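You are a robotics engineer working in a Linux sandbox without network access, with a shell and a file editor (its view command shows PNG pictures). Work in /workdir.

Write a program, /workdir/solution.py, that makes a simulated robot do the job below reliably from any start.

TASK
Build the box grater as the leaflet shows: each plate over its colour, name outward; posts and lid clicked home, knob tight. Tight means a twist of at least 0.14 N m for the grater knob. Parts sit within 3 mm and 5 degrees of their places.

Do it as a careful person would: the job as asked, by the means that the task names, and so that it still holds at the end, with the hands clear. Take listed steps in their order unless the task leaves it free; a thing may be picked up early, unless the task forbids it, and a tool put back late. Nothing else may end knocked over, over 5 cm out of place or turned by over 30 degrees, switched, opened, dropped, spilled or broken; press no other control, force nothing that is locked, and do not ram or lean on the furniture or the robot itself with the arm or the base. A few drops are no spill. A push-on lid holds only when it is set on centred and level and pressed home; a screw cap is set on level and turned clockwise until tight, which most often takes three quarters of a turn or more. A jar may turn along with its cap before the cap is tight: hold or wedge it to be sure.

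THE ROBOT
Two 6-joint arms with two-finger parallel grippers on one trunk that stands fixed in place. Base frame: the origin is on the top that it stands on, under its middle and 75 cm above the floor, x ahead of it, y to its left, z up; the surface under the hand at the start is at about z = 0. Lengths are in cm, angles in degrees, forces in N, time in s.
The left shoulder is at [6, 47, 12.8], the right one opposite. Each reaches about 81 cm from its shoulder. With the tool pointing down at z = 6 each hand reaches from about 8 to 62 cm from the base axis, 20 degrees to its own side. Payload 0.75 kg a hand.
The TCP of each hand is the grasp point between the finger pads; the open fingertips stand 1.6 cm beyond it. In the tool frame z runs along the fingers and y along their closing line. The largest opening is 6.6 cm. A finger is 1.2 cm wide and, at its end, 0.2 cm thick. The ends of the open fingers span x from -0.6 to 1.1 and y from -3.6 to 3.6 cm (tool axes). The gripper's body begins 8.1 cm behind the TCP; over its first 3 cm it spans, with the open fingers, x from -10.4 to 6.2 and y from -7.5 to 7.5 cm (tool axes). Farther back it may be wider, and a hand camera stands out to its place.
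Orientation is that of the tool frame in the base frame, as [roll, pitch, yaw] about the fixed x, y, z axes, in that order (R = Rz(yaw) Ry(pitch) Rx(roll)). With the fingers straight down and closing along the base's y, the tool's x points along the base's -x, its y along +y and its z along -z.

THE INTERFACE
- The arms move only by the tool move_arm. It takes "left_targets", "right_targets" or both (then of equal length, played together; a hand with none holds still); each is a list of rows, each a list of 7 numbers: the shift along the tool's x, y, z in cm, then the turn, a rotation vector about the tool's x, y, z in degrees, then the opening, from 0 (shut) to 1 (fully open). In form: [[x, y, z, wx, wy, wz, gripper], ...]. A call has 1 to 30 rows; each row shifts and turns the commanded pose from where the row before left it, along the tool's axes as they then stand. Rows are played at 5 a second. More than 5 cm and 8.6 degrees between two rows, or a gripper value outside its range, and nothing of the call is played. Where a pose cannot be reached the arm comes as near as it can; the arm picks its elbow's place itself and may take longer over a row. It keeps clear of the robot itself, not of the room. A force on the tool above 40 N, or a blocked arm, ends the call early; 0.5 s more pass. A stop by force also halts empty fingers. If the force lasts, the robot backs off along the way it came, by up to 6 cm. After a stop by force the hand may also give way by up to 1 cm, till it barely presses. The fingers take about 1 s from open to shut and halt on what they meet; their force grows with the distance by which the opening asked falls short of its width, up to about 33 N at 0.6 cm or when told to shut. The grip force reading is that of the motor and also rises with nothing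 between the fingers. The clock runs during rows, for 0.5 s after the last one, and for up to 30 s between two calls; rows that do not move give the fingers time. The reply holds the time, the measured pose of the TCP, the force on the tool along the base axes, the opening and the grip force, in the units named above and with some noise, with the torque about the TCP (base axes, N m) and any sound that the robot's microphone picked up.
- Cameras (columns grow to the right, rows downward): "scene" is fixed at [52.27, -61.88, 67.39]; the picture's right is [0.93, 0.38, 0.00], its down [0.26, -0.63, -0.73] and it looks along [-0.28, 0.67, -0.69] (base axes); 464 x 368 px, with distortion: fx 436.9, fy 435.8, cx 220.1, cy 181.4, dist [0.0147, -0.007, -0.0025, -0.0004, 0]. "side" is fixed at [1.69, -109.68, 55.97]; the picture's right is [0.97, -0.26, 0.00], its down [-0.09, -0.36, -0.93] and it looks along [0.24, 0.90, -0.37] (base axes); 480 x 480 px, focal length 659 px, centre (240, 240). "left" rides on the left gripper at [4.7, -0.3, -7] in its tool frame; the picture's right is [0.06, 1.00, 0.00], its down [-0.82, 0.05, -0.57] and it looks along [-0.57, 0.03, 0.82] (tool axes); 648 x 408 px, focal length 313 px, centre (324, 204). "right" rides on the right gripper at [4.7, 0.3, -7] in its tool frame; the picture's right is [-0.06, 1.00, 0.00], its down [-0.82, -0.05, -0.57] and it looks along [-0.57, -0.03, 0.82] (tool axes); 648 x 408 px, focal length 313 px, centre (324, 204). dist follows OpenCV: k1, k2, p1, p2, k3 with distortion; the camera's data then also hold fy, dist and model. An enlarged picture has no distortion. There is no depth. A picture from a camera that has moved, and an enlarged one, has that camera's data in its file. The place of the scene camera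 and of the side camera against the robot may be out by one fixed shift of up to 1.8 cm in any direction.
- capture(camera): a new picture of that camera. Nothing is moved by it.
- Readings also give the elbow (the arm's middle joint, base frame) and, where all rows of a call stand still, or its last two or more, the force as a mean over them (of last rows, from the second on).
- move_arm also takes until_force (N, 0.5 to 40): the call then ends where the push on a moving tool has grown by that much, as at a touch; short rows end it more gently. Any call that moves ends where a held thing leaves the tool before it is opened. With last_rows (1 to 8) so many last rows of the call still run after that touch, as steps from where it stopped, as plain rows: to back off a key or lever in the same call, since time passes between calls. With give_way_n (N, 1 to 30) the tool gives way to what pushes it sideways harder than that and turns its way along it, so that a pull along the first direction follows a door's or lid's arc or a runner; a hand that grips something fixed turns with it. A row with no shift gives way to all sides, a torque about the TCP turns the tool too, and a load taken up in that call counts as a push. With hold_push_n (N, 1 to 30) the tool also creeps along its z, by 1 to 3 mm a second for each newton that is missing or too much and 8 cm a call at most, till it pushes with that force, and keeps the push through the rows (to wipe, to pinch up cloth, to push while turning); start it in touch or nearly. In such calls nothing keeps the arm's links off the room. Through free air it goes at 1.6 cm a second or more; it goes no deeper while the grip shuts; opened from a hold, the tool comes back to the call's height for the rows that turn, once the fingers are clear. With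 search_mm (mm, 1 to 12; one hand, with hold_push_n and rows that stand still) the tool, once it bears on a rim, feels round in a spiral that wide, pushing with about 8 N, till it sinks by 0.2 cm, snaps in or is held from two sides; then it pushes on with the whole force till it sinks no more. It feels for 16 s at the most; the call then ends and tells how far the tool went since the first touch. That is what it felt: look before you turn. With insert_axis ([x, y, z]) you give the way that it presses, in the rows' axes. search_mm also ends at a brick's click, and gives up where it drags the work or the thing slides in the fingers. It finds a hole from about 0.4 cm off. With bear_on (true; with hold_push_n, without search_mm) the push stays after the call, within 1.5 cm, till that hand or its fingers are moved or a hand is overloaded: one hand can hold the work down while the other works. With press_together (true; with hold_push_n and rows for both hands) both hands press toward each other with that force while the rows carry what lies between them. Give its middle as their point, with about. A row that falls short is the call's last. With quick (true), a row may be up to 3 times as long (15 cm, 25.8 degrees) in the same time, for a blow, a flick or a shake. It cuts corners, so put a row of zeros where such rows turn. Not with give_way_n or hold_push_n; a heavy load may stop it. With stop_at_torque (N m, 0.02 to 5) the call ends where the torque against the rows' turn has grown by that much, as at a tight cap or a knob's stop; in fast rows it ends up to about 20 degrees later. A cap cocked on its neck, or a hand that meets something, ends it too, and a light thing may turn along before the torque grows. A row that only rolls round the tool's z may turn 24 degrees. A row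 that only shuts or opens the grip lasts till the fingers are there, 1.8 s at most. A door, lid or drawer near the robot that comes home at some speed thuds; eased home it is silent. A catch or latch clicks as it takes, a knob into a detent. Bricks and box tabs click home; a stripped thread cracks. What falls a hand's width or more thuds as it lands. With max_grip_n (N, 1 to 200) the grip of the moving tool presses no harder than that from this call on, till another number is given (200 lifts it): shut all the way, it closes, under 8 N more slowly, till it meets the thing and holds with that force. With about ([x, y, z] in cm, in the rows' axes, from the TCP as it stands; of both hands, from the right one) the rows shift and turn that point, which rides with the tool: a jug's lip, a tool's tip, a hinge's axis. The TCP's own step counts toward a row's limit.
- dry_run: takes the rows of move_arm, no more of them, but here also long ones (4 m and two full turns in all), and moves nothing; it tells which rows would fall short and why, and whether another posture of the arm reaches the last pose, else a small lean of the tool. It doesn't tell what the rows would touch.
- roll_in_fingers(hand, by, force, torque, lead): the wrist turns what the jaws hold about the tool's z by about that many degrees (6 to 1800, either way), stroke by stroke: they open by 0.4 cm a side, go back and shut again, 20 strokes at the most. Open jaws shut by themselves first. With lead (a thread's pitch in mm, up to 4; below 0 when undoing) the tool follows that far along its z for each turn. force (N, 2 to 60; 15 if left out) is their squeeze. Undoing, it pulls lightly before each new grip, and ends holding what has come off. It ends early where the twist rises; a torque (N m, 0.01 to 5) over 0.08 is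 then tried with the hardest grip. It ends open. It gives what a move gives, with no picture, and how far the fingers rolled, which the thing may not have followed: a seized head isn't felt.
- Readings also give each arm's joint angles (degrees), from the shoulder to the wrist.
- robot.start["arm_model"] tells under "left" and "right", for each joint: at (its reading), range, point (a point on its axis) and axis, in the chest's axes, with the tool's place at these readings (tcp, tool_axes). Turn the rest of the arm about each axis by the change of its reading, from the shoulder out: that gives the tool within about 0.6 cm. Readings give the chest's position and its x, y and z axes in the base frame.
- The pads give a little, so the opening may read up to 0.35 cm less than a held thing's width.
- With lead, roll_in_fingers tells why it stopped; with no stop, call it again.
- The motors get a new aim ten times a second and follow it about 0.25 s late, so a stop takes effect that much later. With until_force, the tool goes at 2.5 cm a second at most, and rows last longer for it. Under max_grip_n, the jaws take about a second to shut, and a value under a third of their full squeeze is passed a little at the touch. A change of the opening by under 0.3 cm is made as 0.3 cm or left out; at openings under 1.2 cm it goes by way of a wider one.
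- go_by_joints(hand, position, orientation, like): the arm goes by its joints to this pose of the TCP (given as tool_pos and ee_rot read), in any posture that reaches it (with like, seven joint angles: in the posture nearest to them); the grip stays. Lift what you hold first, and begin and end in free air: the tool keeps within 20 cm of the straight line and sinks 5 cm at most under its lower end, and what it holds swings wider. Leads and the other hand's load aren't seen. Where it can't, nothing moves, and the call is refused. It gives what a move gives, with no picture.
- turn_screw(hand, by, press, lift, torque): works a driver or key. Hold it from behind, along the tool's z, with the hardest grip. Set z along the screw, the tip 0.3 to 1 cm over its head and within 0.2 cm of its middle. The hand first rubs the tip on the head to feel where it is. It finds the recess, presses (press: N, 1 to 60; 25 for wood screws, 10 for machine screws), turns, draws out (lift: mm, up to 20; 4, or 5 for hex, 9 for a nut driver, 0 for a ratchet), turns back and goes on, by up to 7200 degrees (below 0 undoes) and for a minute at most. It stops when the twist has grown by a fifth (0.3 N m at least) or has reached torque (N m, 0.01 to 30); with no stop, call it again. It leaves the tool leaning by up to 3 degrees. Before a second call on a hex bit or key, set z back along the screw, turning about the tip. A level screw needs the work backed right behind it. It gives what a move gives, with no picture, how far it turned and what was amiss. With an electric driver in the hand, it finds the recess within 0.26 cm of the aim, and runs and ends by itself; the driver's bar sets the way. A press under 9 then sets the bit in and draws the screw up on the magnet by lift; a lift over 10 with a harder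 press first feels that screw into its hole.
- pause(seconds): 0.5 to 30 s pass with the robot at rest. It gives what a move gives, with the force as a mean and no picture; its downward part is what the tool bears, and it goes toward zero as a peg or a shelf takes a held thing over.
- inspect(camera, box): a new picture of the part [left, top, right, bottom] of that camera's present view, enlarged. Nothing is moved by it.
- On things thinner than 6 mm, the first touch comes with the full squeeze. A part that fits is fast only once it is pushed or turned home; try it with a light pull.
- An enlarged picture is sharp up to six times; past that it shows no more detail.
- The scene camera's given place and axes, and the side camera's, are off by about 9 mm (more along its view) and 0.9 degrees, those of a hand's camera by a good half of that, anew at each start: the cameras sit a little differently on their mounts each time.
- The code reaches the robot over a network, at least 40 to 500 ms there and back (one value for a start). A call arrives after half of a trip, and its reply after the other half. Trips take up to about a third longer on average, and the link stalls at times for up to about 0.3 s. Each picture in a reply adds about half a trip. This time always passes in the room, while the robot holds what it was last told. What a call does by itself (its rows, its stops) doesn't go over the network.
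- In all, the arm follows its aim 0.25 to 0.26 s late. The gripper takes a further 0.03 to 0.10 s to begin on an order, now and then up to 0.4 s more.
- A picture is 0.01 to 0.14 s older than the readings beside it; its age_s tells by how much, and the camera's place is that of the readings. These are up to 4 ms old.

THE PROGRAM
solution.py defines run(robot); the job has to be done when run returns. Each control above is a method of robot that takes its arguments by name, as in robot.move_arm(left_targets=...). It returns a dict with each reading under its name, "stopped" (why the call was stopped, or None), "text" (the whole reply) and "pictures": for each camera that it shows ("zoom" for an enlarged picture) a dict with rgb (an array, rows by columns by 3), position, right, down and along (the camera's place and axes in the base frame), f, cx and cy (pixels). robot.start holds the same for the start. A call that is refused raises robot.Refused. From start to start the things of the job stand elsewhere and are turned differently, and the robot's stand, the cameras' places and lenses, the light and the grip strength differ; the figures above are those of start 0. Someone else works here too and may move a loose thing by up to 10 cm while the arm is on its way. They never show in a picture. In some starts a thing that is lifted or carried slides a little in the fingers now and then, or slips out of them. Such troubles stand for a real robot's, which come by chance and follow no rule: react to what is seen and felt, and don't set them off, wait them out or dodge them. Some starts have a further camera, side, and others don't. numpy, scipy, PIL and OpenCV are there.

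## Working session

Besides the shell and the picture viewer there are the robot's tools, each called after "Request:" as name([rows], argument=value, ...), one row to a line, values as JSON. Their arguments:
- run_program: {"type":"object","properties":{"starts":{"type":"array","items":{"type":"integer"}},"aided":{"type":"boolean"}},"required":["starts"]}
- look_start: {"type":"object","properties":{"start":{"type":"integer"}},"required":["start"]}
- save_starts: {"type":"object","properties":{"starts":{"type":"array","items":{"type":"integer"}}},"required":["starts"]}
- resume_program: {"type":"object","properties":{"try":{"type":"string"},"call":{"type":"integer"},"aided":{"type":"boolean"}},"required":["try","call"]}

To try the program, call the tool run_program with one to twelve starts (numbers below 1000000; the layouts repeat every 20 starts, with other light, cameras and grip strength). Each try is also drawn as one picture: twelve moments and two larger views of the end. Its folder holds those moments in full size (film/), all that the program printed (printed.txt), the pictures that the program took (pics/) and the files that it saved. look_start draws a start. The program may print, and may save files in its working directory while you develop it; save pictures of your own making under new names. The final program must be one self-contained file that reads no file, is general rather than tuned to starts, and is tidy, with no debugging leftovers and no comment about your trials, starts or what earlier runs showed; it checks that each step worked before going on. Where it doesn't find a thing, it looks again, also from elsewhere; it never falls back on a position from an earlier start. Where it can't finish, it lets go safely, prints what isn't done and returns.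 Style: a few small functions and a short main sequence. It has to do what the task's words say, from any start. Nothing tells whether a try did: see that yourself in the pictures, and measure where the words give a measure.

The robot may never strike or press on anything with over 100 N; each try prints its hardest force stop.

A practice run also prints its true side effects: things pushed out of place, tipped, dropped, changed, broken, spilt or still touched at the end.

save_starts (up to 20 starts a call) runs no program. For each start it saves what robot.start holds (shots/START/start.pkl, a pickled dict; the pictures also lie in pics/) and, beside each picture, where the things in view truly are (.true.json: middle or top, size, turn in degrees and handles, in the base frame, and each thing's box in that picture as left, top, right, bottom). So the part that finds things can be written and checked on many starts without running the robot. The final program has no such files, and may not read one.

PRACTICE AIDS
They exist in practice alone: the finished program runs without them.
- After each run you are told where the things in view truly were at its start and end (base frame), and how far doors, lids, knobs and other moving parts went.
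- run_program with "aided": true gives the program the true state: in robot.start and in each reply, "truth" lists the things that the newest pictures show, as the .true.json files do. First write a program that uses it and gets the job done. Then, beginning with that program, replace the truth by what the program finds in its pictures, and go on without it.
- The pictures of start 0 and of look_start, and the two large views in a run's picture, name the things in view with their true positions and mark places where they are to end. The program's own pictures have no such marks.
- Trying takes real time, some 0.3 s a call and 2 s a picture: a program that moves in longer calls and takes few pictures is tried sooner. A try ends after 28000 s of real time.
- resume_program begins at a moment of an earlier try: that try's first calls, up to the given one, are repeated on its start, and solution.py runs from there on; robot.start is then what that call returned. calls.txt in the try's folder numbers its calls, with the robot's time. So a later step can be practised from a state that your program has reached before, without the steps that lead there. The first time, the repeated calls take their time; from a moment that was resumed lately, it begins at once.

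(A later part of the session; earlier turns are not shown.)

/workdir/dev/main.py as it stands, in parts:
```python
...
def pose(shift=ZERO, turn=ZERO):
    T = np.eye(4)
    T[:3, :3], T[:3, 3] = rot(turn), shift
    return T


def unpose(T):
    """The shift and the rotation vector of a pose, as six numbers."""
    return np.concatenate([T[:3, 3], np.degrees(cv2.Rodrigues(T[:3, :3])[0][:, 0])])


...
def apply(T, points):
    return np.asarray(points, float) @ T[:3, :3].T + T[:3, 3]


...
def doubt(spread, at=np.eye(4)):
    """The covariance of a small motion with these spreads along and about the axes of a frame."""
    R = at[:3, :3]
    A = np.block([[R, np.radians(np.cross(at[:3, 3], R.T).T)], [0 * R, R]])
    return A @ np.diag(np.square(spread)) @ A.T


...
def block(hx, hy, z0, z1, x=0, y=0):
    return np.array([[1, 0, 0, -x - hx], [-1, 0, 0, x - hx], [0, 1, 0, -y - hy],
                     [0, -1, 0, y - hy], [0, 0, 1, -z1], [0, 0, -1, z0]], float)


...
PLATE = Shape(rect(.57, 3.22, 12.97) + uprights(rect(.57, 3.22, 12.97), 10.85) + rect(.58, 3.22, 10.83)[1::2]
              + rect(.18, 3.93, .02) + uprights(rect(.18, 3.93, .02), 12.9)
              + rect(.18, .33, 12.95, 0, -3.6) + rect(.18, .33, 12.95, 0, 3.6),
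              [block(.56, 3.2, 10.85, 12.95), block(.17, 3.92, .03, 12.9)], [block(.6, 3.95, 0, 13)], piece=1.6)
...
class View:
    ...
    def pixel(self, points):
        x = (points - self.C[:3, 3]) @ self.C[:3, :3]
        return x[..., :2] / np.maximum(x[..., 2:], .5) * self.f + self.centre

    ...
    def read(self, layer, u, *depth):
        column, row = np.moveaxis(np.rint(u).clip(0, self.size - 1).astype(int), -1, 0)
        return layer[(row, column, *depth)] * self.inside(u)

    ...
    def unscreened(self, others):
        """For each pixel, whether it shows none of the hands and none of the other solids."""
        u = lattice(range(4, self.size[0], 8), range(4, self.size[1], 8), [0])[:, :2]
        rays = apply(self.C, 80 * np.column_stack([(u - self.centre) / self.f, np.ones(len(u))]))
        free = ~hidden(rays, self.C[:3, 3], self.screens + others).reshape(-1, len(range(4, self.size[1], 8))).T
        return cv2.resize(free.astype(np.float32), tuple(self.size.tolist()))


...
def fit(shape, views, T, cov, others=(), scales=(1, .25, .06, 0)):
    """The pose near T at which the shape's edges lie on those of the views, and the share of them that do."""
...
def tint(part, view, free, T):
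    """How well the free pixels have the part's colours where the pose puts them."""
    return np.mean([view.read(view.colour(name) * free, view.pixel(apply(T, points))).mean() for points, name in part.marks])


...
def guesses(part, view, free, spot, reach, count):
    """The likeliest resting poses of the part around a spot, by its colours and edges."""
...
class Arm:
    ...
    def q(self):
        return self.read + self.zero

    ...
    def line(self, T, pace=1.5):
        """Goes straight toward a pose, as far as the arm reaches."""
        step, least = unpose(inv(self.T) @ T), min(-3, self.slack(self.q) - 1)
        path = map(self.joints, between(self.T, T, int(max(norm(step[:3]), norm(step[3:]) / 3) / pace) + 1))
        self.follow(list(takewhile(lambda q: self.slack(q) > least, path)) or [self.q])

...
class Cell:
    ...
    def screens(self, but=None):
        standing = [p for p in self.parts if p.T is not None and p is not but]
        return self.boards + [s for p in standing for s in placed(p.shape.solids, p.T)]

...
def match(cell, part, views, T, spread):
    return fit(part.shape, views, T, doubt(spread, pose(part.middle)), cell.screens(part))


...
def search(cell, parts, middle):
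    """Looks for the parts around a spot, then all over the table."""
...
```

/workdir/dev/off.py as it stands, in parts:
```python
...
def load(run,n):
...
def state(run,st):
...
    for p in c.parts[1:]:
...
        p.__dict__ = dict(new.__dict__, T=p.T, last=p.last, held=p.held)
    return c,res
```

```bash
cd /workdir; cat src/f_job.py
```

```text
# ---------------------------------------------------------------- handling

def comfort(cell, arm, part, held, way):
    """How comfortably a hand that holds the part so takes it along the way, and with which of its symmetries."""
    solids, gap = cell.obstacles(part), min(6.6, part.grasps[0].width + 1.5)
    paths = [[T @ turn @ inv(held) for T in way] for turn in part.turns]
    ease, k = max((cell.ease(arm, [back(path[0], 2), *path], gap, solids), k) for k, path in enumerate(paths))
    return ease, part.turns[k]


def best_grasp(cell, part, at, holds, way=None):
    """The ease, the arm and the grasp that take the part at a pose, and along the way if one is given."""
    solids, choices = cell.obstacles(part), []
    for arm, (rank, grasp) in product(cell.arms, enumerate(holds)):
        T = at @ grasp.T
        ease = cell.ease(arm, [T, back(T, 5), lift(T, 3)], min(6.6, grasp.width + 2), solids)
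        if ease > 0 and way:
            ease = min(ease, comfort(cell, arm, part, inv(grasp.T), way)[0])
        choices.append((ease * (1 - .3 * rank / len(holds)) * .5 ** part.tried.count(id(grasp)), arm, grasp))
    return max(choices, key=first)


def take(cell, arm, part, grasp):
    """Looks once more from close by, and closes the fingers on the part."""
    arm.jaw = min(1, (grasp.width + 2.4) / 6.6)
    cell.travel(arm, back(part.T @ grasp.T, 5))
    confirm(cell, part, arm.snap())
    arm.line(back(part.T @ grasp.T, 2))
    arm.settle(part.T @ grasp.T, within=.18)
    arm.grip(0)
    if abs(arm.gap - grasp.width) > min(.5, .7 * grasp.width):
        lose(part, f'the fingers missed the {part.name}')
    arm.part, arm.width, part.held, part.T = part, arm.gap, inv(arm.T) @ part.T, None


def rise(cell, arm):
    """Lifts the held part straight up until it is clear of everything."""
    balls, solids = moved(arm.part.balls, arm.T @ arm.part.held), cell.obstacles()
    height = next((h for h in range(2, 20) if room(balls + [0, 0, h, 0], solids) > .5), 4)
    arm.line(lift(arm.T, height), .7)


def release(arm):
    part, arm.part = arm.part, None
    part.T = arm.T @ part.held
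    arm.relax()
    arm.grip(arm.gap + 2.2)
    arm.line(back(arm.T, 5))


def set_down(cell, arm):
    """Lowers the held part onto the table where there is most room, and lets go."""
    balls, clearance = arm.balls(arm.q), cell.gauge(arm)
    low = pose([*-arm.T[:2, 3], -.3 - (balls[:, 2] - balls[:, 3]).min()]) @ arm.T
    spots = [pose(spot) @ low for spot in lattice(range(16, 46, 3), range(-45, 46, 3), [0])]
    spots = [T for T in spots if min(arm.slack(arm.joints(lift(T, h))) for h in (0, 3)) > 0]
    T = max(spots, key=lambda T: clearance(arm.joints(lift(T, 3))), default=arm.T)
    cell.travel(arm, lift(T, 3))
    arm.line(T, .7)
    release(arm)


def held_fit(cell, arm, views, spread):
    """Fits the held part to the views; it may have slid or pivoted between the fingers."""
    def trial(pivot, slid):
        T, cov = arm.T @ pose(turn=[0, pivot, 0]) @ part.held, doubt(np.hypot(spread, slid), inv(part.held))
        seen = fit(part.shape, views, T, cov, cell.screens())
        return seen.count * (seen.share - .75) - 2 * np.any(slid) - abs(pivot) / 30, seen

    part = arm.part
    trials = [trial(0, 0)]
    if trials[0][1].share < .97:
        trials += [trial(pivot, [1, 0, 1, 1, 6, 1]) for pivot in (0, -15, 15, -30, 30)]
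    seen = max(trials, key=lambda t: t[0])[1]
    if seen.share < .55:
        raise Trouble(f'the {part.name} is not seen well')
    part.held = inv(arm.T) @ seen.T


def measure(cell, arm):
    held_fit(cell, arm, [arm.snap()], [.25, .08, .25, .5, 2, .5])


def meeting(cell, giver, part, way):
    """Where the part can pass to the other hand: the giver's pose there, and the taker's grasp."""
    taker, solids, best = giver.mate, cell.obstacles(), (0, None, None)
    load = moved(hand_balls(giver.gap), inv(part.held))
    spares = [(apart(load, moved(hand_balls(g.width + 2), g.T)) + 1, g) for g in part.grasps + part.spares]
    holds = [(min(ease, comfort(cell, taker, part, inv(g.T), way)[0]), g) for ease, g in spares[:len(part.grasps)]]
    holds = holds if max(holds, key=first)[0] > 0 else spares[len(part.grasps):]
    for point, azimuth, tilt, roll in product(lattice([30, 38], [-6, 6], [30]), (-30, 0, 30), (30, 60, 90), range(0, 360, 45)):
        T = hand(point, azimuth - 90 * giver.sign, tilt) @ spin(roll)
        given = cell.ease(giver, [T], giver.gap, solids)
        for ease, grasp in holds:
            if min(given, ease) > best[0]:
                G = T @ part.held @ grasp.T
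                ease = min(given, ease, cell.ease(taker, [G, back(G, 5)], 6.6, solids))
                best = (ease, T, grasp) if ease > best[0] else best
    return best[1:]


def hand_over(cell, giver, part, way):
    T, grasp = meeting(cell, giver, part, way)
    if grasp is None:
        raise Trouble(f'the {part.name} cannot be passed on')
    cell.travel(giver, T)
    measure(cell, giver)
    part.T, giver.part = giver.T @ part.held, None
    try:
        take(cell, giver.mate, part, grasp)
    except Trouble:
        giver.part, part.T = part, None
        raise
    giver.grip(giver.gap + 2.2)
    giver.line(back(giver.T, 6))
    cell.park(giver)


def best_poke(cell, arms, points, tilts, shun=()):
    """The ease, the arm and the pose of the handiest way to set shut fingers on one of the points."""
    solids = cell.obstacles() + list(shun)
    poses = [(arm, hand(point, azimuth, tilt) @ pose(-FINGERTIP))
             for tilt, arm, point, azimuth in product(tilts, arms, points, range(0, 360, 20))]
    return max(((cell.ease(arm, [lift(T, 1), lift(T, 3)], .1, solids), arm, T) for arm, T in poses), key=first)


def hover(cell, arm, T):
    """Brings shut fingers just over a pose."""
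    cell.park(arm.mate)
    arm.jaw = 0.0
    cell.travel(arm, lift(T, 3))
    arm.settle(lift(T, 1.2), within=.2)


def shove(cell, part):
    """Pushes a part that no hand can take toward where one can, with the fingertips set beside it."""
    middle, balls, solids = apply(part.T, part.middle), moved(part.balls, part.T), cell.obstacles(part)
    floor, choices = apply(part.T, part.shape.edges)[..., 2].min(), []
    for way in (apply(spin(a), [1, 0, 0]) for a in range(0, 360, 30)):
        behind = next(p for p in middle - np.outer(np.arange(1, 12, .4), way)
                      if room(np.array([[*p, 1.4]]), placed(part.shape.bulk, part.T)) > 0)
        ease, arm, T = best_poke(cell, cell.arms, [[*behind[:2], floor]], (0, 20, -20, 40, -40))
        if ease > 0 and all(room(moved(balls, pose(k * way)), solids) > room(balls, solids) - .8 for k in (2, 4, 6)):
            gain = best_grasp(cell, part, pose(6 * way) @ part.T, part.grasps + part.spares)[0]
            choices.append((gain - norm(middle + 6 * way - TABLE.mean(0)) / 30, arm, T, way))
    if choices:
        _, arm, T, way = max(choices, key=first)
        hover(cell, arm, T)
        part.last, part.T = pose(6 * way) @ part.T, None
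        arm.guide([(T, 2 * DOWN, 3), (pose(7.5 * way) @ T, 2 * DOWN + 2 * way, 15)], FINGERTIP)
        arm.line(lift(pose(-way) @ arm.T, 4))
        raise Trouble(f'the {part.name} has been pushed into the open')
    lose(part, f'no hand can take the {part.name}')


def fetch(cell, part, way):
    """Gets the part into a hand that can take it along the way, and returns that arm."""
    if part.T is not None:
        ease, arm, grasp = best_grasp(cell, part, part.T, part.grasps, way)
        if ease <= 0:
            ease, arm, grasp = best_grasp(cell, part, part.T, part.spares + part.grasps)
        if ease <= 0:
            shove(cell, part)
        part.tried.append(id(grasp))
        cell.park(arm.mate)
        take(cell, arm, part, grasp)
        part.tried.clear()
        rise(cell, arm)
    for _ in range(3):
        arm = next(arm for arm in cell.arms if arm.part is part)
        if abs(arm.width - part.grasps[0].width) < .5 and comfort(cell, arm, part, part.held, way)[0] > -.3:
            return arm
        hand_over(cell, arm, part, way)
    raise Trouble(f'no hand can put the {part.name} in')


def watch(cell, arm, points, azimuth, tilt, distance):
    """A view of points on the grater, and the grater's pose in it."""
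    view = cell.look(arm, points, azimuth, tilt, distance, cell.grater)
    load = placed(arm.mate.part.shape.solids, arm.mate.T @ arm.mate.part.held) if arm.mate.part else []
    seen = fit(cell.grater.shape, [view], cell.grater.T, doubt([.3, .3, .1, .3, .3, 1.5]), load)
    if seen.share < .55:
        lose(cell.grater, 'the base is not where it was')
    return view, seen.T


def align(cell, arm, mouth, site):
    """The other hand's camera measures where the grater stands and how the held part hangs over it."""
    grater = cell.grater
    sights = [watch(cell, arm.mate, apply(grater.T @ mouth, site.points), azimuth, site.tilt, site.distance)
              for azimuth in {'left': (60, 130), 'right': (300, 215)}[arm.mate.side]]
    grater.T = flat(sights[0][1])
    for view, T in sights:
        view.C = grater.T @ inv(T) @ view.C
    held_fit(cell, arm, [view for view, _ in sights], [.3, .18, .3, .7, 2.5, .7])
    cell.park(arm.mate)


# ---------------------------------------------------------------- joining

def sunk(arm, mouth):
    return mouth[2, 3] - (arm.T @ arm.part.held)[2, 3]


def push(arm, steps):
    """Guides the held part through poses, each with a force and a count of rows."""
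    arm.guide([(T @ inv(arm.part.held), force, rows) for T, force, rows in steps], arm.part.held[:3, 3])


def tap(arm, mouth, depth, need):
    """Lowers the held part level into its mouth, lightly, so that it stays on the rim if it is off."""
    for _ in range(3):
        arm.settle(lift(mouth, .3) @ inv(arm.part.held), arm.part.held[:3, 3], (.08, .08, .27))
        push(arm, [(lift(mouth, -.1), ZERO, 1), (lift(mouth, -depth), ZERO, 1)])
        if sunk(arm, mouth) > need:
            return
        arm.line(lift(mouth, .6) @ inv(arm.part.held))
    raise Trouble(f'the {arm.part.name} does not go in')


def press(arm, T, tip):
    """Presses down at the tip, harder step by step, until the click is heard."""
    with suppress(Trouble):
        for force in (10, 16, 21, 25, 29):
            if 'snap' not in arm.sounds:
                arm.guide([(T, force * DOWN, 3)], tip)


def enter_post(cell, arm, mouth):
    """Dips the leaning post's low corner into the socket, draws it to that side and rights it."""
    def leaning(corner, gap, z, angle):
        return mouth @ pose(corner * (.95 - gap) + [0, 0, z], np.cross(corner, DOWN) * angle) @ pose(-.9 * corner) @ inv(held)

    held, solids = arm.part.held, cell.obstacles()
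    corner = max(lattice([-1, 1], [-1, 1], [0]), key=lambda c: cell.ease(arm, [leaning(c, 0, z, 12) for z in (-.8, 1)], 1.8, solids))
    tip, side = apply(held, .9 * corner), mouth[:3, :3] @ corner
    arm.settle(leaning(corner, .3, .35, 11), tip, (.15, .15, .3))
    arm.guide([(leaning(corner, .3, -.3, 11), 1.5 * DOWN, 4), (leaning(corner, -.08, -.45, 11), .7 * side + DOWN, 5),
               (leaning(corner, 0, -.7, 3), .3 * side + 1.5 * DOWN, 5), (leaning(corner, .05, -1.2, 0), 3 * DOWN, 4)], tip)
    if sunk(arm, mouth) < .7:
        raise Trouble('the post does not go in')
    press(arm, lift(mouth, -1.7) @ inv(held), held[:3, 3])


def enter_plate(cell, arm, mouth):
    tap(arm, mouth, .8, .5)
    for depth, force, rows in (2.5, 0, 4), (7, 0, 6), (13, 0, 8), (14.6, 2, 4):
        push(arm, [(lift(mouth, -depth), force * DOWN, rows)])
        if sunk(arm, mouth) < depth - .8:
            raise Trouble('the plate sticks')


def enter_lid(cell, arm, mouth):
    tap(arm, mouth, .8, .35)
    press(arm, lift(mouth, -.9) @ inv(arm.part.held), arm.part.held[:3, 3])


def enter_knob(cell, arm, mouth):
    tap(arm, mouth, .7, .22)
    push(arm, [(lift(mouth, -.8), 4 * DOWN, 2)])


def press_on(cell, top):
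    _, arm, T = best_poke(cell, cell.arms, apply(cell.grater.T, [top]), (0, 20))
    hover(cell, arm, T)
    cell.sounds.discard('snap')
    press(arm, T, FINGERTIP)
    arm.line(lift(T, 4))


def click_home(cell, part, top):
    """Where the part slid in the fingers before it clicked, presses on its top."""
    if 'snap' not in cell.sounds:
        press_on(cell, top)
    if 'snap' not in cell.sounds:
        raise Trouble(f'the {part.name} does not click')


def twist_knob(cell, arm, knob):
    """One stroke on the knob; whether it came tight."""
    arm.roll(-168, 23)
    confirm(cell, knob, arm.snap(), [.3, .3, .1, .3, .3, .01])
    arm.settle(arm.tool(np.r_[arm.joints(hand(knob.T[:3, 3] + [0, 0, 3], 180, 0))[:5], -168]))
    arm.grip(0)
    if abs(arm.gap - 4.7) > .4:
        lose(knob, 'the fingers missed the knob')
    arm.guide([(arm.T, 6 * DOWN, 2)])
    twists = []
    try:
        arm.roll(168, 12, stop_at_torque=.25)
    except Trouble:
        arm.guide([(arm.T, 6 * DOWN, 2)])
        while len(twists) < 8 and arm.aim[5] < 168 and sum(twist > .5 for twist in twists) < 2:
            arm.roll(arm.aim[5] + 3, 3)
            twists.append(arm.twist)
    arm.relax()
    arm.grip(6.6)
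    return sum(twist > .5 for twist in twists) > 1


def tighten(cell, knob, top):
    """The left hand holds the lid down, clear of the right one, which screws the knob on."""
    arm, spots = cell.right, [apply(cell.grater.T @ spin(a), [4.5, 0, 17.95]) for a in SQUARE]
    sweep = placed([drum(4, 22.5, 31), drum(7, 27, 31), drum(12, 31, 60)], cell.grater.T)
    _, holder, T = best_poke(cell, [cell.left], spots, (70, -70, 62, -62), sweep)
    hover(cell, holder, T)
    holder.guide([(T, 4 * DOWN, 3), (T, 16 * DOWN, 4)], FINGERTIP)
    arm.jaw = 1.0
    cell.travel(arm, hand(knob.T[:3, 3] + [0, 0, 7], 235, 0))
    tight = any(twist_knob(cell, arm, knob) for _ in range(10))
    arm.line(lift(arm.T, 4))
    holder.line(lift(back(T, 2), 2))
    confirm(cell, knob, arm.snap(), [.3, .3, .1, .3, .3, .01])
    if not tight or knob.T[2, 3] + 3.8 > top[2] + .35:
        raise Trouble('the knob does not come tight')


# How a part goes in and is made fast, how deep its seat lies under its mouth, and how the other hand looks at that.
Site = namedtuple('Site', 'enter fasten depth points tilt distance')
POST_SITE = Site(enter_post, click_home, 1.6, np.vstack([lattice([-1, 1], [-1, 1], [-1, 3]), [0, 0, 18]]), 25, 23)
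PLATE_SITE = Site(enter_plate, None, 14.4, lattice([-1, 1], [-5, 5], [-2, 6]), 45, 22)
LID_SITE = Site(enter_lid, click_home, .75, lattice([-6, 6], [-6, 6], [-5, 3]), 30, 25)
KNOB_SITE = Site(enter_knob, tighten, 1.15, lattice([-4, 4], [-4, 4], [-3, 4]), 45, 18)


def press_again(cell):
    """Where a catch was heard to pop open, presses on all that stands out on top of the grater."""
    for top in cell.tops if 'pop' in cell.sounds else ():
        press_on(cell, top)
    cell.sounds.discard('pop')


def seated(part, T):
    """Whether the part is at that pose, or seems to have sunk below it."""
    off = apply(part.T, part.middle) - apply(T, part.middle)
    return norm(off[:2]) < 1.5 and off[2] < 1.5 and part.T[2, 2] > .98


def astray(arm, T):
    """How far the held part is from a pose; five degrees count as a centimetre."""
    return norm(unpose(inv(T) @ arm.T @ arm.part.held) / [1, 1, 1, 5, 5, 5])


def insert(cell, part, seat, site):
    grater = cell.grater
    way = [lift(grater.T @ seat, h) for h in (0, site.depth / 2, site.depth + 3)]
    arm = fetch(cell, part, way)
    mouth = lift(seat, site.depth) @ comfort(cell, arm, part, part.held, way)[1]
    if astray(arm, grater.T @ mouth) > 4:
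        cell.park(arm.mate)
        cell.travel(arm, lift(grater.T @ mouth, 3) @ inv(part.held))
    measure(cell, arm)
    arm.line(lift(grater.T @ mouth, 1) @ inv(part.held))
    align(cell, arm, mouth, site)
    if astray(arm, lift(grater.T @ mouth, 1)) > 1.3:
        raise Trouble(f'the {part.name} is not over its place')
    cell.sounds.discard('snap')
    site.enter(cell, arm, grater.T @ mouth)
    release(arm)
    confirm(cell, part, arm.snap())


def install(cell, part, seat, site):
    """Puts the part into its seat on the grater, sees that it is there, and makes it fast."""
    if part.T is None and all(arm.part is not part for arm in cell.arms):
        home = cell.grater.T @ seat
        part.last = home if norm(part.last[:2, 3] - home[:2, 3]) < 1.5 else part.last
        find_again(cell, part)
    if part.T is None or not seated(part, cell.grater.T @ seat):
        insert(cell, part, seat, site)
    if not seated(part, cell.grater.T @ seat):
        raise Trouble(f'the {part.name} is not in its place')
    top = apply(seat, [0, 0, part.shape.edges[..., 2].max()])
    if site.fasten:
        site.fasten(cell, part, top)
        cell.tops = [other for other in cell.tops if other[2] > top[2] - 1] + [top]
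    cell.parts.remove(part)
    cell.grater.shape = cell.grater.shape.plus(part.shape, seat)


# ---------------------------------------------------------------- the job

TRIES = 10
POST_SEATS = [pose([x, y, 1.4]) for y, x in product((-4.5, 4.5), repeat=2)]
PLATE_SEATS = {colour: spin(90 * SIDES.index(colour)) @ pose([4.5, 0, 3]) for colour in ('blue', 'orange', 'yellow', 'red')}


def handiness(arm, B):
    """How well, in degrees of the joints, the arm reaches the plates' grooves and the knob on a base that stands so."""
    holds = [grasp.T for grasp in new_plate('red').grasps]
    tasks = [[[lift(B @ seat @ T, h) for h in (0, 17.4)] for T in holds] for seat in PLATE_SEATS.values()]
    tasks.append([[hand(B[:3, 3] + [0, 0, z], 235, 0) for z in (22.5, 28)]])
    return min(max(min(arm.slack(arm.joints(T)) for T in way) for way in ways) for ways in tasks)


def place_base(cell):
    """Slides and turns the base a little, if the arm could not reach all its sides."""
    base, arm, solids = cell.grater, cell.right, cell.obstacles(cell.grater)
    places = [(pose([x, y, 0]) @ base.T @ spin(a), np.hypot(x, y) + a / 8)
              for x, y, a in product(range(-3, 4), np.arange(0, -3.6, -.5), range(0, 29, 7))]
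    if handiness(arm, base.T) > 4:
        return
    goal = max((p for p in places if not p[1] or room(moved(base.balls, p[0]), cell.boards) > -.6),
               key=lambda p: min(8, handiness(arm, p[0])) - .3 * p[1])[0]
    grasp = max(base.grasps, key=lambda g: cell.ease(arm, [B @ g.T for B in (base.T, lift(base.T, 5), goal)], 6, solids))
    cell.park(arm.mate)
    take(cell, arm, base, grasp)
    arm.line(lift(goal, .1) @ inv(base.held), .5)
    arm.settle(goal @ inv(base.held), base.held[:3, 3], .3)
    release(arm)
    base.last, base.T = flat(base.T), None
    find_again(cell, base)
    base.T = flat(base.T)


def clear_hands(cell):
    """After trouble: notes what has been lost and gets the hands into the open."""
    for arm in cell.arms:
        part = arm.part
        if part and arm.gap < .6 * arm.width:
            part.last, arm.part = flat(arm.T @ part.held), None
        if arm.part is cell.grater:
            release(arm)
        elif arm.part:
            rise(cell, arm)
        elif cell.gauge(arm)(arm.q) < 1 or arm.jaw == 0:
            arm.grip(max(arm.gap + 2, 4))
            arm.line(back(arm.T, 5))


def recover(cell):
    clear_hands(cell)
    if cell.grater.T is None and cell.boards:
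        find_again(cell, cell.grater)
        cell.grater.T = flat(cell.grater.T)


def attempt(cell, step, *args):
    """Does a step, going on from wherever a trouble left it."""
    for k in range(TRIES):
        try:
            if k:
                recover(cell)
            return step(cell, *args)
        except (Trouble, cell.left.robot.Refused) as trouble:
            reason = trouble
    raise Trouble(reason)


def build(cell):
    attempt(cell, find_base)
    posts, plates, lid, knob = attempt(cell, survey)
    attempt(cell, place_base)
    steps = ([(post, seat, POST_SITE) for post, seat in zip(posts, POST_SEATS)]
             + [(plates[colour], seat, PLATE_SITE) for colour, seat in PLATE_SEATS.items()]
             + [(lid, pose([0, 0, 16.65]), LID_SITE), (knob, pose([0, 0, 19.8]), KNOB_SITE)])
    for step in steps:
        attempt(cell, install, *step)
        attempt(cell, press_again)


def run(robot):
    cell = Cell(robot)
    try:
        build(cell)
        print('The grater is built.')
    except Trouble as trouble:
        print(f'Stopped: {trouble}. Not done:', ', '.join(part.name for part in cell.parts[1:]) or 'everything')
        with suppress(Trouble, robot.Refused):
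            clear_hands(cell)
    for arm in cell.arms:
        with suppress(Trouble, robot.Refused):
            if arm.part:
                set_down(cell, arm)
            cell.park(arm)
```

```bash
cd /workdir; cat dev/off.py dev/t7.py dev/ed.py dev/lg dev/build.py; ls dev; cat dev/hooks.py
```

```text
import sys; sys.path.insert(0,'/workdir/dev')
from main import *
import pickle,glob
np.set_printoptions(precision=2, suppress=True, linewidth=200)
def load(run,n):
    f=glob.glob(f'/workdir/runs/{run}/v{n:03d}.pkl')[0]; p,C,s=pickle.load(open(f,'rb')); p['rgb']=cv2.imdecode(p['rgb'],1); v=View(p,C,s); v.n=n; return v
def overlay(v, shape, T, others=(), im=None, col=(255,0,255)):
    im = np.ascontiguousarray(v.rgb[..., ::-1]) if im is None else im; E = visible(shape, v, T, others)
    for a, b in (v.pixel(apply(T, E)) * 16 if len(E) else []):
        cv2.line(im, tuple(a.astype(int)), tuple(b.astype(int)), col, 1, cv2.LINE_AA, 4)
    return im
def sheet(ims,cols=2,out='/workdir/dev/m1.png',scale=1):
    ims=[cv2.resize(i,(int(648*scale),int(408*scale)),interpolation=cv2.INTER_AREA) for i in ims]; ims+=[0*ims[0]]*(-len(ims)%cols)
    cv2.imwrite(out,np.vstack([np.hstack(ims[k:k+cols]) for k in range(0,len(ims),cols)]))
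if __name__=='__main__':
    ims=[]
    for a in sys.argv[2:]:
        if ':' in a: run,a=a.split(':')
        o=sorted(glob.glob(f'/workdir/runs/{run}/o{int(a.rstrip("r")):03d}*.jpg')) if not a.endswith('r') else []
        ims+=[cv2.imread(f) for f in o] or [np.ascontiguousarray(load(run,int(a.rstrip('r'))).rgb[...,::-1])]
    c=int(sys.argv[1]); sheet(ims,c,scale=min(1,2.4/c))
import types,time
_m=sys.modules['sol']=types.ModuleType('sol')
for _c in (Arm, Cell, Part, Shape, Grasp, Fit): setattr(_m,_c.__name__,_c)
def state(run,st):
    c=Cell.__new__(Cell); c.__dict__,res,n=pickle.load(open(glob.glob(f'/workdir/runs/{run}/s{st:02d}.pkl')[0],'rb'))
    for p in c.parts[1:]:
        new = new_plate(p.name.split()[0]) if 'plate' in p.name else new_post() if p.name == 'post' else new_lid() if p.name == 'lid' else new_knob()
        p.__dict__ = dict(new.__dict__, T=p.T, last=p.last, held=p.held)
    return c,res
from off import *
import re
from multiprocessing import Pool
def job(run):
    c,res=state(run,3); out=[]; parts={p.name:p for p in c.parts}; parts['post rack']=new_post_rack(); c.parts=[c.grater]; T0=c.grater.T; boards=c.boards; c.boards=[]
    for l in open(f'/workdir/runs/{run}/log.txt'):
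        if 'STEP 3' in l: break
        m=re.search(r'find ([a-z ]+) (\d+) \[([^\]]*)\] (.*)',l)
        if not m or m.group(1)=='base': continue
        p=parts[m.group(1)]; p.last=None; spot=np.array(m.group(3).split(),float); v=load(run,int(m.group(2)))
        c.boards=[block(40,20,0,2.8,T0[0,3],T0[1,3]-28)] if 'plate' in p.name else []
        old=None if m.group(4).startswith('None') else np.array(re.search(r'\[([^\]]*)\]',m.group(4)).group(1).split(','),float)
        T=find(c,p,v,spot,14,6) if spot[2]==0 else find(c,p,v,spot,6,4)
        d=None if T is None or old is None else norm(apply(T,p.middle)-apply(pose(old[:3],old[3:]),p.middle))
        if d is None or d>.7: out.append((p.name,v.n,T is not None,old is not None,d))
    return run,out
if __name__=='__main__':
  with Pool(2) as P:
    for r in P.map(job,[f'050_start{k}' for k in (25,27,30,31,32,33,34,35,36,37)]): print(r)
def sub(f,*pairs):
    import glob
    p=glob.glob(f'/workdir/src/{f}_*.py')[0] if len(f)==1 else f; s=open(p).read()
    for a,b in zip(pairs[::2],pairs[1::2]):
        assert s.count(a)==1,(s.count(a),a); s=s.replace(a,b)
    open(p,'w').write(s)
def func(f,name,text):
    "replaces a top-level function or a method"
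    import glob,re
    p=glob.glob(f'/workdir/src/{f}_*.py')[0]; L=open(p).read().split('\n')
    i=[k for k,l in enumerate(L) if re.match(r'\s*(def|class) '+name+r'\b',l)]; assert len(i)==1,(name,i); i=i[0]; ind=len(L[i])-len(L[i].lstrip()); j=i+1
    while j<len(L) and (not L[j].strip() or len(L[j])-len(L[j].lstrip())>ind): j+=1
    while not L[j-1].strip(): j-=1
    if text: L[i:j]=text.strip('\n').split('\n')
    else: L[i:j+(2 if ind==0 else 1)]=[]
    open(p,'w').write('\n'.join(L))
#!/bin/bash
# lg run from to
grep -v "hardest press of base, trunk or arm so far: [0-9]* N'\]$" /workdir/runs/$1/log.txt | awk -v a=$2 -v b=$3 '{n=substr($1,2)+0; if(n>=a&&n<=b)print}' | sed 's/  */ /g' | cut -c1-${4:-190}
"build.py [hooks] [extra files] [run:step] [tries=N]"
import glob,sys,os,re
text=''.join(open(f).read() for f in sorted(glob.glob('/workdir/src/*.py')))
open('/workdir/dev/main.py','w').write(text)
for f in sys.argv[1:]:
    if ':' in f:
        run,step=f.split(':'); run=os.path.basename(glob.glob(f'/workdir/runs/{run}')[0]); text+=f'_RESUME = ({run!r}, {step})\n'
        print(run,[l for l in open(f'/workdir/runs/{run}/log.txt') if f'STEP {step} ' in l])
    elif '=' in f: text,n=re.subn(r'^TRIES = \d+','TRIES = '+f.split('=')[1],text,flags=re.M); assert n==1
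    else: text+=open('/workdir/dev/'+f+'.py').read()
open('/workdir/solution.py','w').write(text); compile(text,'solution.py','exec'); print(text.count('\n'),'lines')
__pycache__
build.py
drop.py
dropped.py
e1.py
e2.py
e3.py
e4.py
e5.py
e6.py
e7.py
e8.py
e9.py
ed.py
err.pkl
hooks.py
job.py
kin.py
lg
lib.py
m1.png
m2.png
main.py
meas.py
mont.py
mot.py
off.py
only_survey.py
plot.py
probe.py
s1_1.pkl
stop.py
t1.py
t10.py
t11.py
t12.py
t2.py
t3.py
t4.py
t5.py
t6.py
t7.py
t8.py
t9.py
tab.py
vis.py


# ================================================================ development hooks
import pickle as _pk, time as _tm, sys as _sys
np.set_printoptions(precision=2, suppress=True, linewidth=200)
_log = open('log.txt', 'w'); _N = {'pic': 0, 'call': 0, 'step': 0, 't': 0}
def say(*a, loud=False):
    print(f"[{_N['call']} {_N['t']:.0f}s]", *a, file=_log, flush=True)
    if loud: print(f"[{_N['call']} {_N['t']:.0f}s]", *a, flush=True)
class _Robot:
    def __init__(s, r): s.r = r; s.start = r.start; s.Refused = r.Refused
    def __getattr__(s, name):
        if name.startswith('__'): raise AttributeError(name)
        def call(**k):
            out = getattr(s.r, name)(**k); _N['call'] += 1; _N['t'] = out.get('time', _N['t'])
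            for a in ('left', 'right'): _N[a] = out.get(a + '_gripper_force', _N.get(a))
            x = [l[:260] for l in out['text'].split('\n') if not l.startswith(('left_', 'right_', 'chest', 'time', 'stops so', 'hardest press', 'left joints', 'right joints'))]
            if name in ('move_arm', 'go_by_joints') and (x or out['stopped']): say('   !', x)
            return out
        return call
_NAMES = {id(BASE): 'base', id(POST): 'post', id(PLATE): 'plate', id(LID): 'lid', id(KNOB): 'knob', id(POST_RACK): 'rack'}
def overlay(v, shape, T, others=()):
    im = np.ascontiguousarray(v.rgb[..., ::-1]); E = visible(shape, v, T, others)
    for a, b in (v.pixel(apply(T, E)) * 16 if len(E) else []):
        cv2.line(im, tuple(a.astype(int)), tuple(b.astype(int)), (255, 0, 255), 1, cv2.LINE_AA, 4)
    return im
_fit, _snap, _find, _attempt, _run, _tap, _push, _take, _rec, _ls = fit, Arm.snap, find, attempt, run, tap, push, take, recover, least_squares
def snap(self, *a, **k):
    v = _snap(self, *a, **k); _N['pic'] += 1; v.n = _N['pic']
    _pk.dump(({'rgb': cv2.imencode('.png', v.rgb)[1], 'f': v.f, 'cx': v.centre[0] + .5, 'cy': v.centre[1] + .5}, v.C, v.screens), open(f'v{v.n:03d}.pkl', 'wb')); return v
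Arm.snap = snap
def fit(shape, views, T, cov, others=(), **k):
    F = _fit(shape, views, T, cov, others, **k); who = _sys._getframe(1).f_code.co_name
    f = _sys._getframe(1)
    while f.f_code.co_name in ('match', 'held_fit', 'trial', '<listcomp>'): f = f.f_back
    who = f.f_code.co_name
    if who != 'find':
        name = _NAMES.get(id(shape), 'grater'); say('  fit', who, name, [v.n for v in views], unpose(inv(T) @ F.T), round(F.share, 2), F.count, 'at', F.T[:3, 3])
        for v in views if who not in ('measure', 'align') else (): cv2.imwrite(f'o{v.n:03d}_{who}_{name}.jpg', overlay(v, shape, F.T, others), [1, 88])
    return F
def find(cell, part, view, spot, *a):
    t = _tm.process_time(); T = _find(cell, part, view, spot, *a)
    say('  find', part.name, view.n, spot, None if T is None else unpose(T), round(_tm.process_time() - t, 1)); return T
def least_squares(*a, **k):
    r = _ls(*a, **k); say('cal', r.x, abs(r.fun[24:]).reshape(-1, 6).max(1)); return r
def push(arm, steps):
    _push(arm, steps); say('  push', unpose(inv(steps[-1][0]) @ arm.T @ arm.part.held), steps[-1][1][2], 'z', round((arm.T @ arm.part.held)[2, 3], 2))
def take(cell, arm, part, grasp):
    T = part.T @ grasp.T; say(' take', part.name, arm.side, 'z', T[:3, 2], 'x', T[:3, 0]); _take(cell, arm, part, grasp); say('  gap', arm.gap, 'grip', _N.get(arm.side))
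_roll = Arm.roll
def roll(self, angle, pace, **how):
    try: _roll(self, angle, pace, **how)
    finally: say('  roll', round(self.q[5]), self.twist, self.T[:3, 3])
Arm.roll = roll
def attempt(cell, step, *args):
    if step is press_again:
        if _RESUME and _N['step'] < _RESUME[1]: return
        return _attempt(cell, step)
    _N['step'] += 1; name = getattr(args[0], 'name', '') if args else ''
    if _RESUME and _N['step'] < _RESUME[1]: return _RESULTS.get(_N['step'])
    say('STEP', _N['step'], step.__name__, name); _save(cell)
    def wrapped(cell, *args):
        robots = [a.robot for a in cell.arms]
        try: return step(cell, *args)
        except Exception as e:
            say('TROUBLE', step.__name__, name, repr(e)[:160], loud=True); raise
    _RESULTS[_N['step']] = _attempt(cell, wrapped, *args); return _RESULTS[_N['step']]
_RESUME, _RESULTS = None, {}
_mod = _sys.modules['sol'] = type(_sys)('sol')
for _c in (Arm, Cell, Part, Shape, Grasp, Fit): _c.__module__ = 'sol'; setattr(_mod, _c.__name__, _c)
def _save(cell):
    r = cell.left.robot
    for a in cell.arms: a.robot = None
    _pk.dump((cell.__dict__, _RESULTS, dict(_N)), open(f"s{_N['step']:02d}.pkl", 'wb'))
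    for a in cell.arms: a.robot = r
_init = Cell.__init__
def _cell(self, robot):
    if not _RESUME: return _init(self, robot)
    self.__dict__, res, n = _pk.load(open(f'/workdir/runs/{_RESUME[0]}/s{_RESUME[1]:02d}.pkl', 'rb')); _RESULTS.update(res); _N.update(n, step=0)
    self.__dict__.setdefault('sounds', set()); self.__dict__.setdefault('tops', [])
    for a in self.arms: a.robot = robot; a.sounds = self.sounds
    for p in self.parts[1:]:
        new = new_plate(p.name.split()[0]) if 'plate' in p.name else new_post() if p.name == 'post' else new_lid() if p.name == 'lid' else new_knob()
        p.__dict__ = dict(new.__dict__, T=p.T, last=p.last, held=p.held)
Cell.__init__ = _cell
_name = name_forward
def name_forward(view, T):
    side = np.sign(apply(inv(T), view.C[:3, 3])[0])
    say('  name', side, [np.median(view.read(view.hsv[1], view.pixel(apply(T, lattice([.6 * side], ys, [11.5, 11.9, 12.3]))))).round(2) for ys in (np.arange(-1.5, 1.6, .2), [-2.9, -2.7, 2.7, 2.9])])
    return _name(view, T)
_hover = hover
def hover(cell, arm, T):
    say('  poke', arm.side, apply(T, FINGERTIP), 'z', T[:3, 2]); _hover(cell, arm, T)
_guide = Arm.guide
def guide(self, steps, tip=ZERO):
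    try: _guide(self, steps, tip)
    finally:
        if _sys._getframe(1).f_code.co_name in ('press', 'enter_post', 'tighten', 'shove'): say('  guide', steps[-1][1][2], apply(self.T, tip) - apply(steps[-1][0], tip))
Arm.guide = guide
def recover(cell):
    try: _rec(cell)
    except Exception as e:
        say('TROUBLE in recover', repr(e)[:160], loud=True); raise
_hf = held_fit
def held_fit(cell, arm, views, spread):
    before = arm.part.held
    try: _hf(cell, arm, views, spread)
    finally:
        say('  held', unpose(arm.part.held @ inv(before)))
        for v in views: cv2.imwrite(f'o{v.n:03d}_held.jpg', overlay(v, arm.part.shape, arm.T @ arm.part.held, cell.screens()), [1, 88])
def run(robot):
    t = _tm.time()
    try: _run(_Robot(robot))
    finally: say('END real', round(_tm.time() - t), 'cpu', round(_tm.process_time()), loud=True)
```

```bash
cd /workdir; dev/lg 055_start63 0 80 220 | grep -n -E "plate|name|STEP" | head -50; grep -h "fit examine plate" runs/055_start*/log.txt | sed 's/  */ /g' | awk '{for(i=1;i<=NF;i++) if($i=="at") print $(i-2), $(i-1)}' | sort | uniq -c | head -40
```

```text
1:[0 0s] STEP 1 find_base 
45:[30 74s] STEP 2 survey 
62:[43 111s] find blue plate 19 [ 33.07 -24.95 0. ] [ 47.84 -25.36 0.65 12.89 2.97 -176.51] 1.0
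64:[45 116s] find blue plate 20 [ 46.91 -25.6 7.06] [ 46.09 -25.84 0.94 -4.14 0.47 179.21] 0.6
65:[45 116s] name 1.0 [np.float32(0.13), np.float32(0.68)]
66:[45 116s] fit confirm plate [20] [-0.08 -0.07 -0.04 -0.18 0.21 0.2 ] 0.98 50 at [ 46.17 -25.77 0.9 ]
67:[45 116s] find yellow plate 19 [ 33.07 -24.95 0. ] [ 34.77 -25.47 0.68 7.83 1.97 -179.56] 1.1
69:[47 122s] find yellow plate 21 [ 34.21 -25.61 7.14] [ 34.51 -25.41 0.73 6.02 1.33 -179.56] 0.7
70:[47 122s] name 1.0 [np.float32(0.22), np.float32(0.86)]
71:[47 122s] fit confirm plate [21] [-0.04 -0.03 -0.01 -0.12 0.14 0.08] 0.98 50 at [ 34.55 -25.38 0.72]
72:[47 122s] find red plate 19 [ 33.07 -24.95 0. ] [ 41.49 -25.43 0.5 10.71 1.67 -178.53] 1.0
74:[49 127s] find red plate 22 [ 40.71 -25.56 6.94] [ 41.3 -24.65 1.11 2.73 -1. -174.35] 0.7
75:[49 127s] name 1.0 [np.float32(0.72), np.float32(0.71)]
76:[49 127s] fit confirm plate [22] [-0.01 -0.01 0.04 0.04 -0.08 -0.06] 0.87 52 at [ 41.29 -24.65 1.15]
77:[49 127s] find orange plate 19 [ 33.07 -24.95 0. ] [ 28.32 -25.6 0.7 -5.36 -0.82 179.88] 1.2
79:[51 132s] find orange plate 23 [ 27.94 -25.66 7.17] [ 27.98 -25.86 0.87 -3.74 1.14 179.19] 0.7
80:[51 132s] name 1.0 [np.float32(0.27), np.float32(0.83)]
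81:[51 132s] fit confirm plate [23] [-0. -0. 0.01 -0.01 0.02 -0.01] 1.0 50 at [ 27.98 -25.86 0.87]
82:[51 132s] STEP 3 place_base 
83:[51 132s] STEP 4 install post
120:[74 190s] STEP 5 install post
```

```bash
cd /workdir; dev/lg 055_start63 0 2000 220 | awk '/STEP 11/,/STEP 12/'; python3 dev/off.py 2 055_start63:22 22r 21 20
```

```text
[232 559s] STEP 11 install red plate
[232 559s] take red plate right z [ 0.05 -0.18 -0.98] x [-0.09 0.98 -0.19]
[233 564s] ! ['head pan, tilt: [-0.5, 52.6]']
[234 564s] fit confirm plate [59] [-1.16 -0.2 -0.53 -0.56 -1.16 -7.87] 0.78 36 at [ 40.18 -24.97 0.58]
[235 567s] ! ['head pan, tilt: [-0.5, 52.6]']
[236 569s] ! ['head pan, tilt: [-0.5, 52.6]']
[237 570s] ! ['head pan, tilt: [-0.5, 52.6]']
[237 570s] gap 0.95 grip 25.8
[238 573s] ! ['head pan, tilt: [-0.5, 52.6]']
[239 580s] ! ['head pan, tilt: [-0.5, 52.6]']
[240 583s] ! ['head pan, tilt: [-0.5, 52.6]']
[241 583s] fit measure plate [60] [ 0.03 -0.54 0.53 0.23 -0.03 0.76] 0.95 38 at [26.78 -6.64 20.91]
[241 583s] fit measure plate [60] [ 0.04 -0.39 0.52 3.32 -0.02 0.84] 1.0 39 at [26.77 -6.8 20.9 ]
[241 583s] fit measure plate [60] [ 0.05 2.03 0.32 11.57 -0.27 0.94] 0.85 39 at [26.75 -6.14 20.6 ]
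[241 583s] fit measure plate [60] [ 0.05 -3.3 1.04 -11.57 0.04 0.85] 1.0 39 at [26.77 -6.83 20.91]
[241 583s] fit measure plate [60] [ 0.14 0.59 0.3 -0.2 -0.62 1.15] 0.81 21 at [26.7 -1.89 21.99]
[241 583s] fit measure plate [60] [ -0.01 -4.11 0.97 -17.14 0.1 0.51] 0.91 34 at [26.81 -9.13 20.72]
[241 583s] held [-1.16 0.03 -0.31 -0.18 3.32 -0.82]
[242 586s] ! ['head pan, tilt: [-0.5, 52.6]']
[243 590s] ! ['head pan, tilt: [-0.5, 52.6]']
[244 590s] fit watch grater [61] [ 0.06 0.02 -0.09 -0.17 0.06 0.04] 0.97 125 at [31.07 -7.03 -0.09]
[245 596s] ! ['head pan, tilt: [-0.5, 52.6]']
[246 596s] fit watch grater [62] [ 0.15 0.03 -0.07 -0.04 0.01 0.18] 0.96 200 at [31.16 -7.02 -0.07]
[246 596s] fit align plate [61, 62] [-0.12 -0.33 -0.19 -1.65 -0.54 -0.14] 1.0 46 at [26.71 -6.73 18.16]
[246 596s] held [ 0.05 -0.22 0.22 -0.51 -1.64 0.26]
[247 600s] ! ['head pan, tilt: [-0.5, 52.6]']
[248 602s] ! ['head pan, tilt: [-0.5, 52.6]']
[249 604s] ! ['head pan, tilt: [-0.5, 52.6]']
[250 605s] ! ['head pan, tilt: [-0.5, 52.6]']
[251 607s] ! ['head pan, tilt: [-0.5, 52.6]']
[251 607s] push [-0. -0. -0.03 -0.05 -0.01 -0.19] 0.0 z 16.57
[252 609s] ! ['head pan, tilt: [-0.5, 52.6]']
[252 609s] push [-0.03 -0.07 -0.05 -0.04 0. -0.1 ] -0.0 z 14.85
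[253 611s] ! ['head pan, tilt: [-0.5, 52.6]']
[253 611s] push [ 0.02 -0.06 -0.05 -0.03 -0.09 0.16] -0.0 z 10.35
[254 614s] ! ['head pan, tilt: [-0.5, 52.6]']
[254 614s] push [-0.09 0.09 0.14 -0.05 0.18 0.2 ] -0.0 z 4.54
[255 616s] ! ['head pan, tilt: [-0.5, 52.6]']
[255 616s] push [-0.12 -0. 0.22 0.04 0.17 -0.04] -2.0 z 3.02
[256 618s] ! ['head pan, tilt: [-0.5, 52.6]']
[257 619s] ! ['head pan, tilt: [-0.5, 52.6]']
[258 622s] ! ['head pan, tilt: [-0.5, 52.6]']
[259 622s] fit confirm plate [63] [0.07 0.08 0.02 1.33 0.15 0.47] 1.0 13 at [26.62 -7.08 3.03]
[259 622s] STEP 12 install lid
```

View /workdir/dev/m1.png

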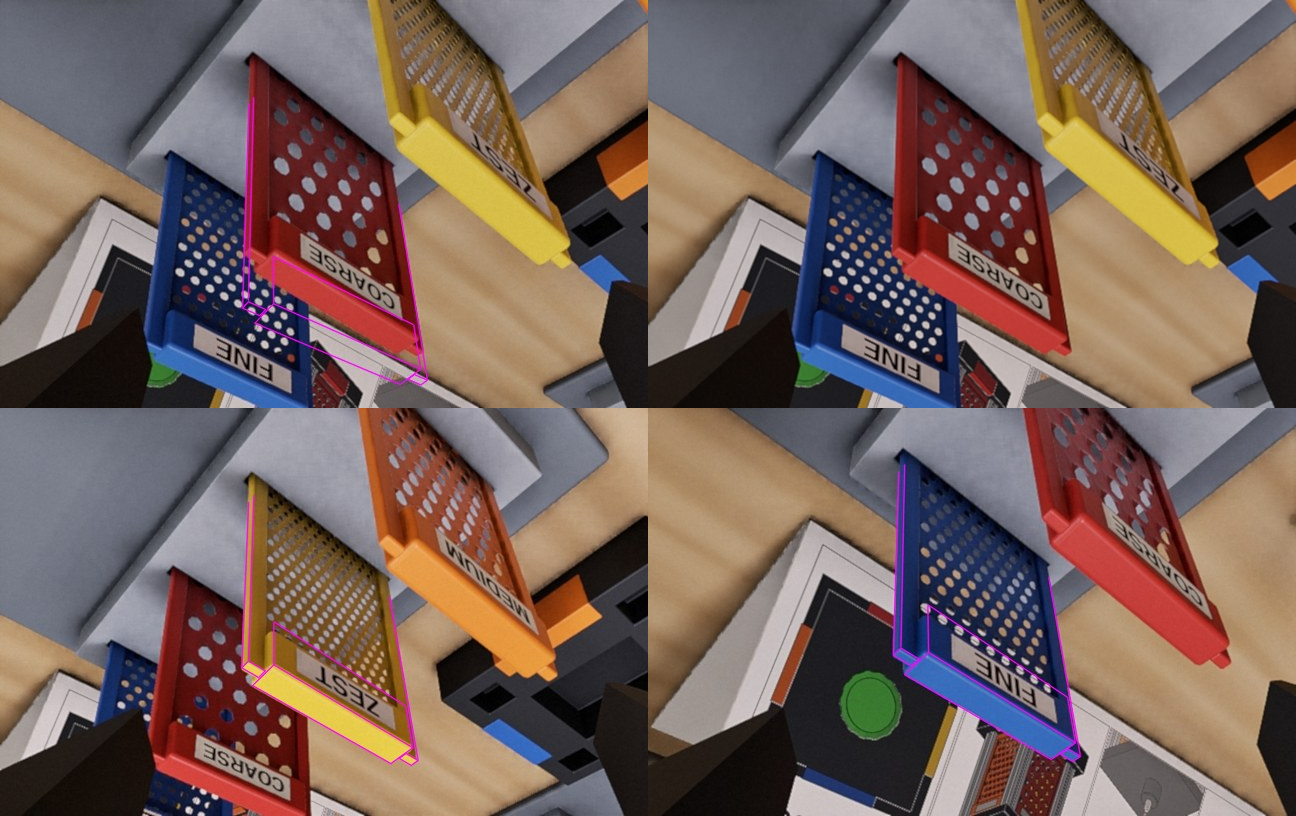

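```bash
cd /workdir/dev; cat > t13.py <<'E'
from off import *
run='055_start63'
c,res=state(run,3); P={p.name:p for p in c.parts}; p=P['red plate']; v=load(run,22)
c.parts=[q for q in c.parts if q.name not in('orange plate','post')]
T0=c.grater.T; c.boards=[block(40,20,0,2.8,T0[0,3],T0[1,3]-28)]
free=v.unscreened([])
T=pose([41.49,-25.43,.5],[10.71,1.67,-178.53]); spot=np.array([40.71,-25.56,6.94])
for G in [T]+guesses(p,v,free,spot,6,12):
    f=match(c,p,[v],G,[.5,.5,.5,3,3,4])
    print(unpose(G),'->',apply(f.T,[0,0,13]),unpose(f.T),round(f.share,2),f.count,round(tint(p,v,free,f.T),2))
E
python3 t13.py; grep -h -A1 " name " ../runs/055_start*/log.txt | grep "fit confirm" | sed 's/  */ /g' | awk '{for(i=1;i<=NF;i++) if($i=="at") print $(i-2)}' | sort | uniq -c
```

```text
[  41.49  -25.43    0.5    10.71    1.67 -178.53] -> [ 40.96 -24.81  13.63] [ 41.65 -24.67   0.65  -4.76  -1.03 179.12] 0.78 50 0.51
[ 39.71 -25.56   0.8    0.    -0.   180.  ] -> [ 40.29 -25.04  14.7 ] [  40.76  -25.14    1.71    3.25   -0.73 -177.18] 0.87 53 0.71
[  41.21  -24.56    0.8     0.      0.   -175.  ] -> [ 40.71 -24.65  14.34] [  41.38  -24.59    1.36    4.52    0.18 -174.45] 0.83 53 0.7
[ 39.21 -27.56   0.8    0.     0.   160.  ] -> [ 39.69 -27.11  13.36] [ 39.66 -27.63   0.37  -0.38   3.23 159.71] 0.75 48 0.8
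[ 41.21 -26.56   0.8    0.     0.   150.  ] -> [ 41.32 -26.64  13.55] [ 41.67 -26.79   0.55  -2.25   0.29 148.58] 0.69 49 0.63
[ 39.71 -24.06   0.8    0.     0.   160.  ] -> [ 39.67 -24.15  13.36] [ 40.68 -23.67   0.41  -6.04  -3.86 165.06] 0.76 49 0.79
[ 40.71 -21.56   0.8    0.     0.   150.  ] -> [ 40.54 -20.37  14.52] [ 40.6  -20.98   1.53  -1.41   3.36 145.95] 0.65 31 0.34
[  42.71  -23.06    0.8     0.      0.   -165.  ] -> [ 42.23 -23.15  13.26] [  42.6   -23.57    0.27    2.09   -2.96 -167.41] 0.68 50 0.61
[ 41.21 -23.06   0.8    0.     0.   170.  ] -> [ 41.3  -23.45  13.57] [ 41.74 -23.49   0.58  -3.     0.27 179.39] 0.74 50 0.61
[ 43.21 -24.56   0.8    0.     0.   160.  ] -> [ 42.39 -24.78  13.54] [ 42.97 -24.8    0.55  -3.52  -0.59 157.28] 0.69 48 0.54
[ 37.71 -26.06   0.8    0.     0.   155.  ] -> [ 38.44 -25.9   13.35] [ 38.39 -26.54   0.36  -0.49   3.85 155.57] 0.64 47 0.43
[ 37.71 -27.56   0.8    0.     0.   170.  ] -> [ 37.87 -27.29  13.77] [ 37.65 -28.21   0.81   0.9    6.17 169.92] 0.71 45 0.55
[ 36.21 -27.56   0.8    0.     0.   150.  ] -> [ 36.35 -27.06  13.96] [ 36.62 -27.51   0.97  -2.3    2.   143.82] 0.76 34 0.39
      1 0.87
      2 0.88
      1 0.9
      1 0.92
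      5 0.94
     19 0.96
     14 0.98
      5 1.0
```

```bash
cd /workdir/dev; cat > t14.py <<'E'
from off import *
import re
ims=[]
for run in ['055_start63','055_start34','055_start45']:
    c,res=state(run,3); P={p.name:p for p in c.parts}
    L=open(f'/workdir/runs/{run}/log.txt').read().split('\n')
    for k,l in enumerate(L):
        if '  name ' in l:
            m=re.search(r'find ([a-z ]+) (\d+)',L[k-1]); p=P[m.group(1)]; v=load(run,int(m.group(2))); T=p.T
            if run.endswith('63') and 'red' in p.name:
                F=fit(PLATE,[v],pose([39.71,-25.56,.8],[0,0,180]),doubt([.25,.25,.15,1.5,1.5,2],pose(p.middle)),c.screens(p)); T=F.T; print(F.share,F.count,unpose(T))
            ys,zs=np.meshgrid(np.linspace(-4,4,400),np.linspace(13.5,9.5,200))
            u=v.pixel(apply(T,np.stack([0*ys+.58,ys,zs],-1))).astype(np.float32)
            im=cv2.remap(v.rgb[...,::-1].copy(),u,None,cv2.INTER_LINEAR)
            for y in (-3,-2,2,3): cv2.line(im,(int(200+50*y),0),(int(200+50*y),200),(0,255,0),1)
            for z in (11,12,13): cv2.line(im,(0,int((13.5-z)*50)),(400,int((13.5-z)*50)),(0,255,0),1)
            ims.append(im)
cv2.imwrite('m1.png',np.vstack([np.hstack(ims[k:k+4]) for k in range(0,12,4)]))
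E
python3 t14.py
```

```text
0.96 50 [  40.53  -25.44    0.68    5.29    0.63 -179.21]
```

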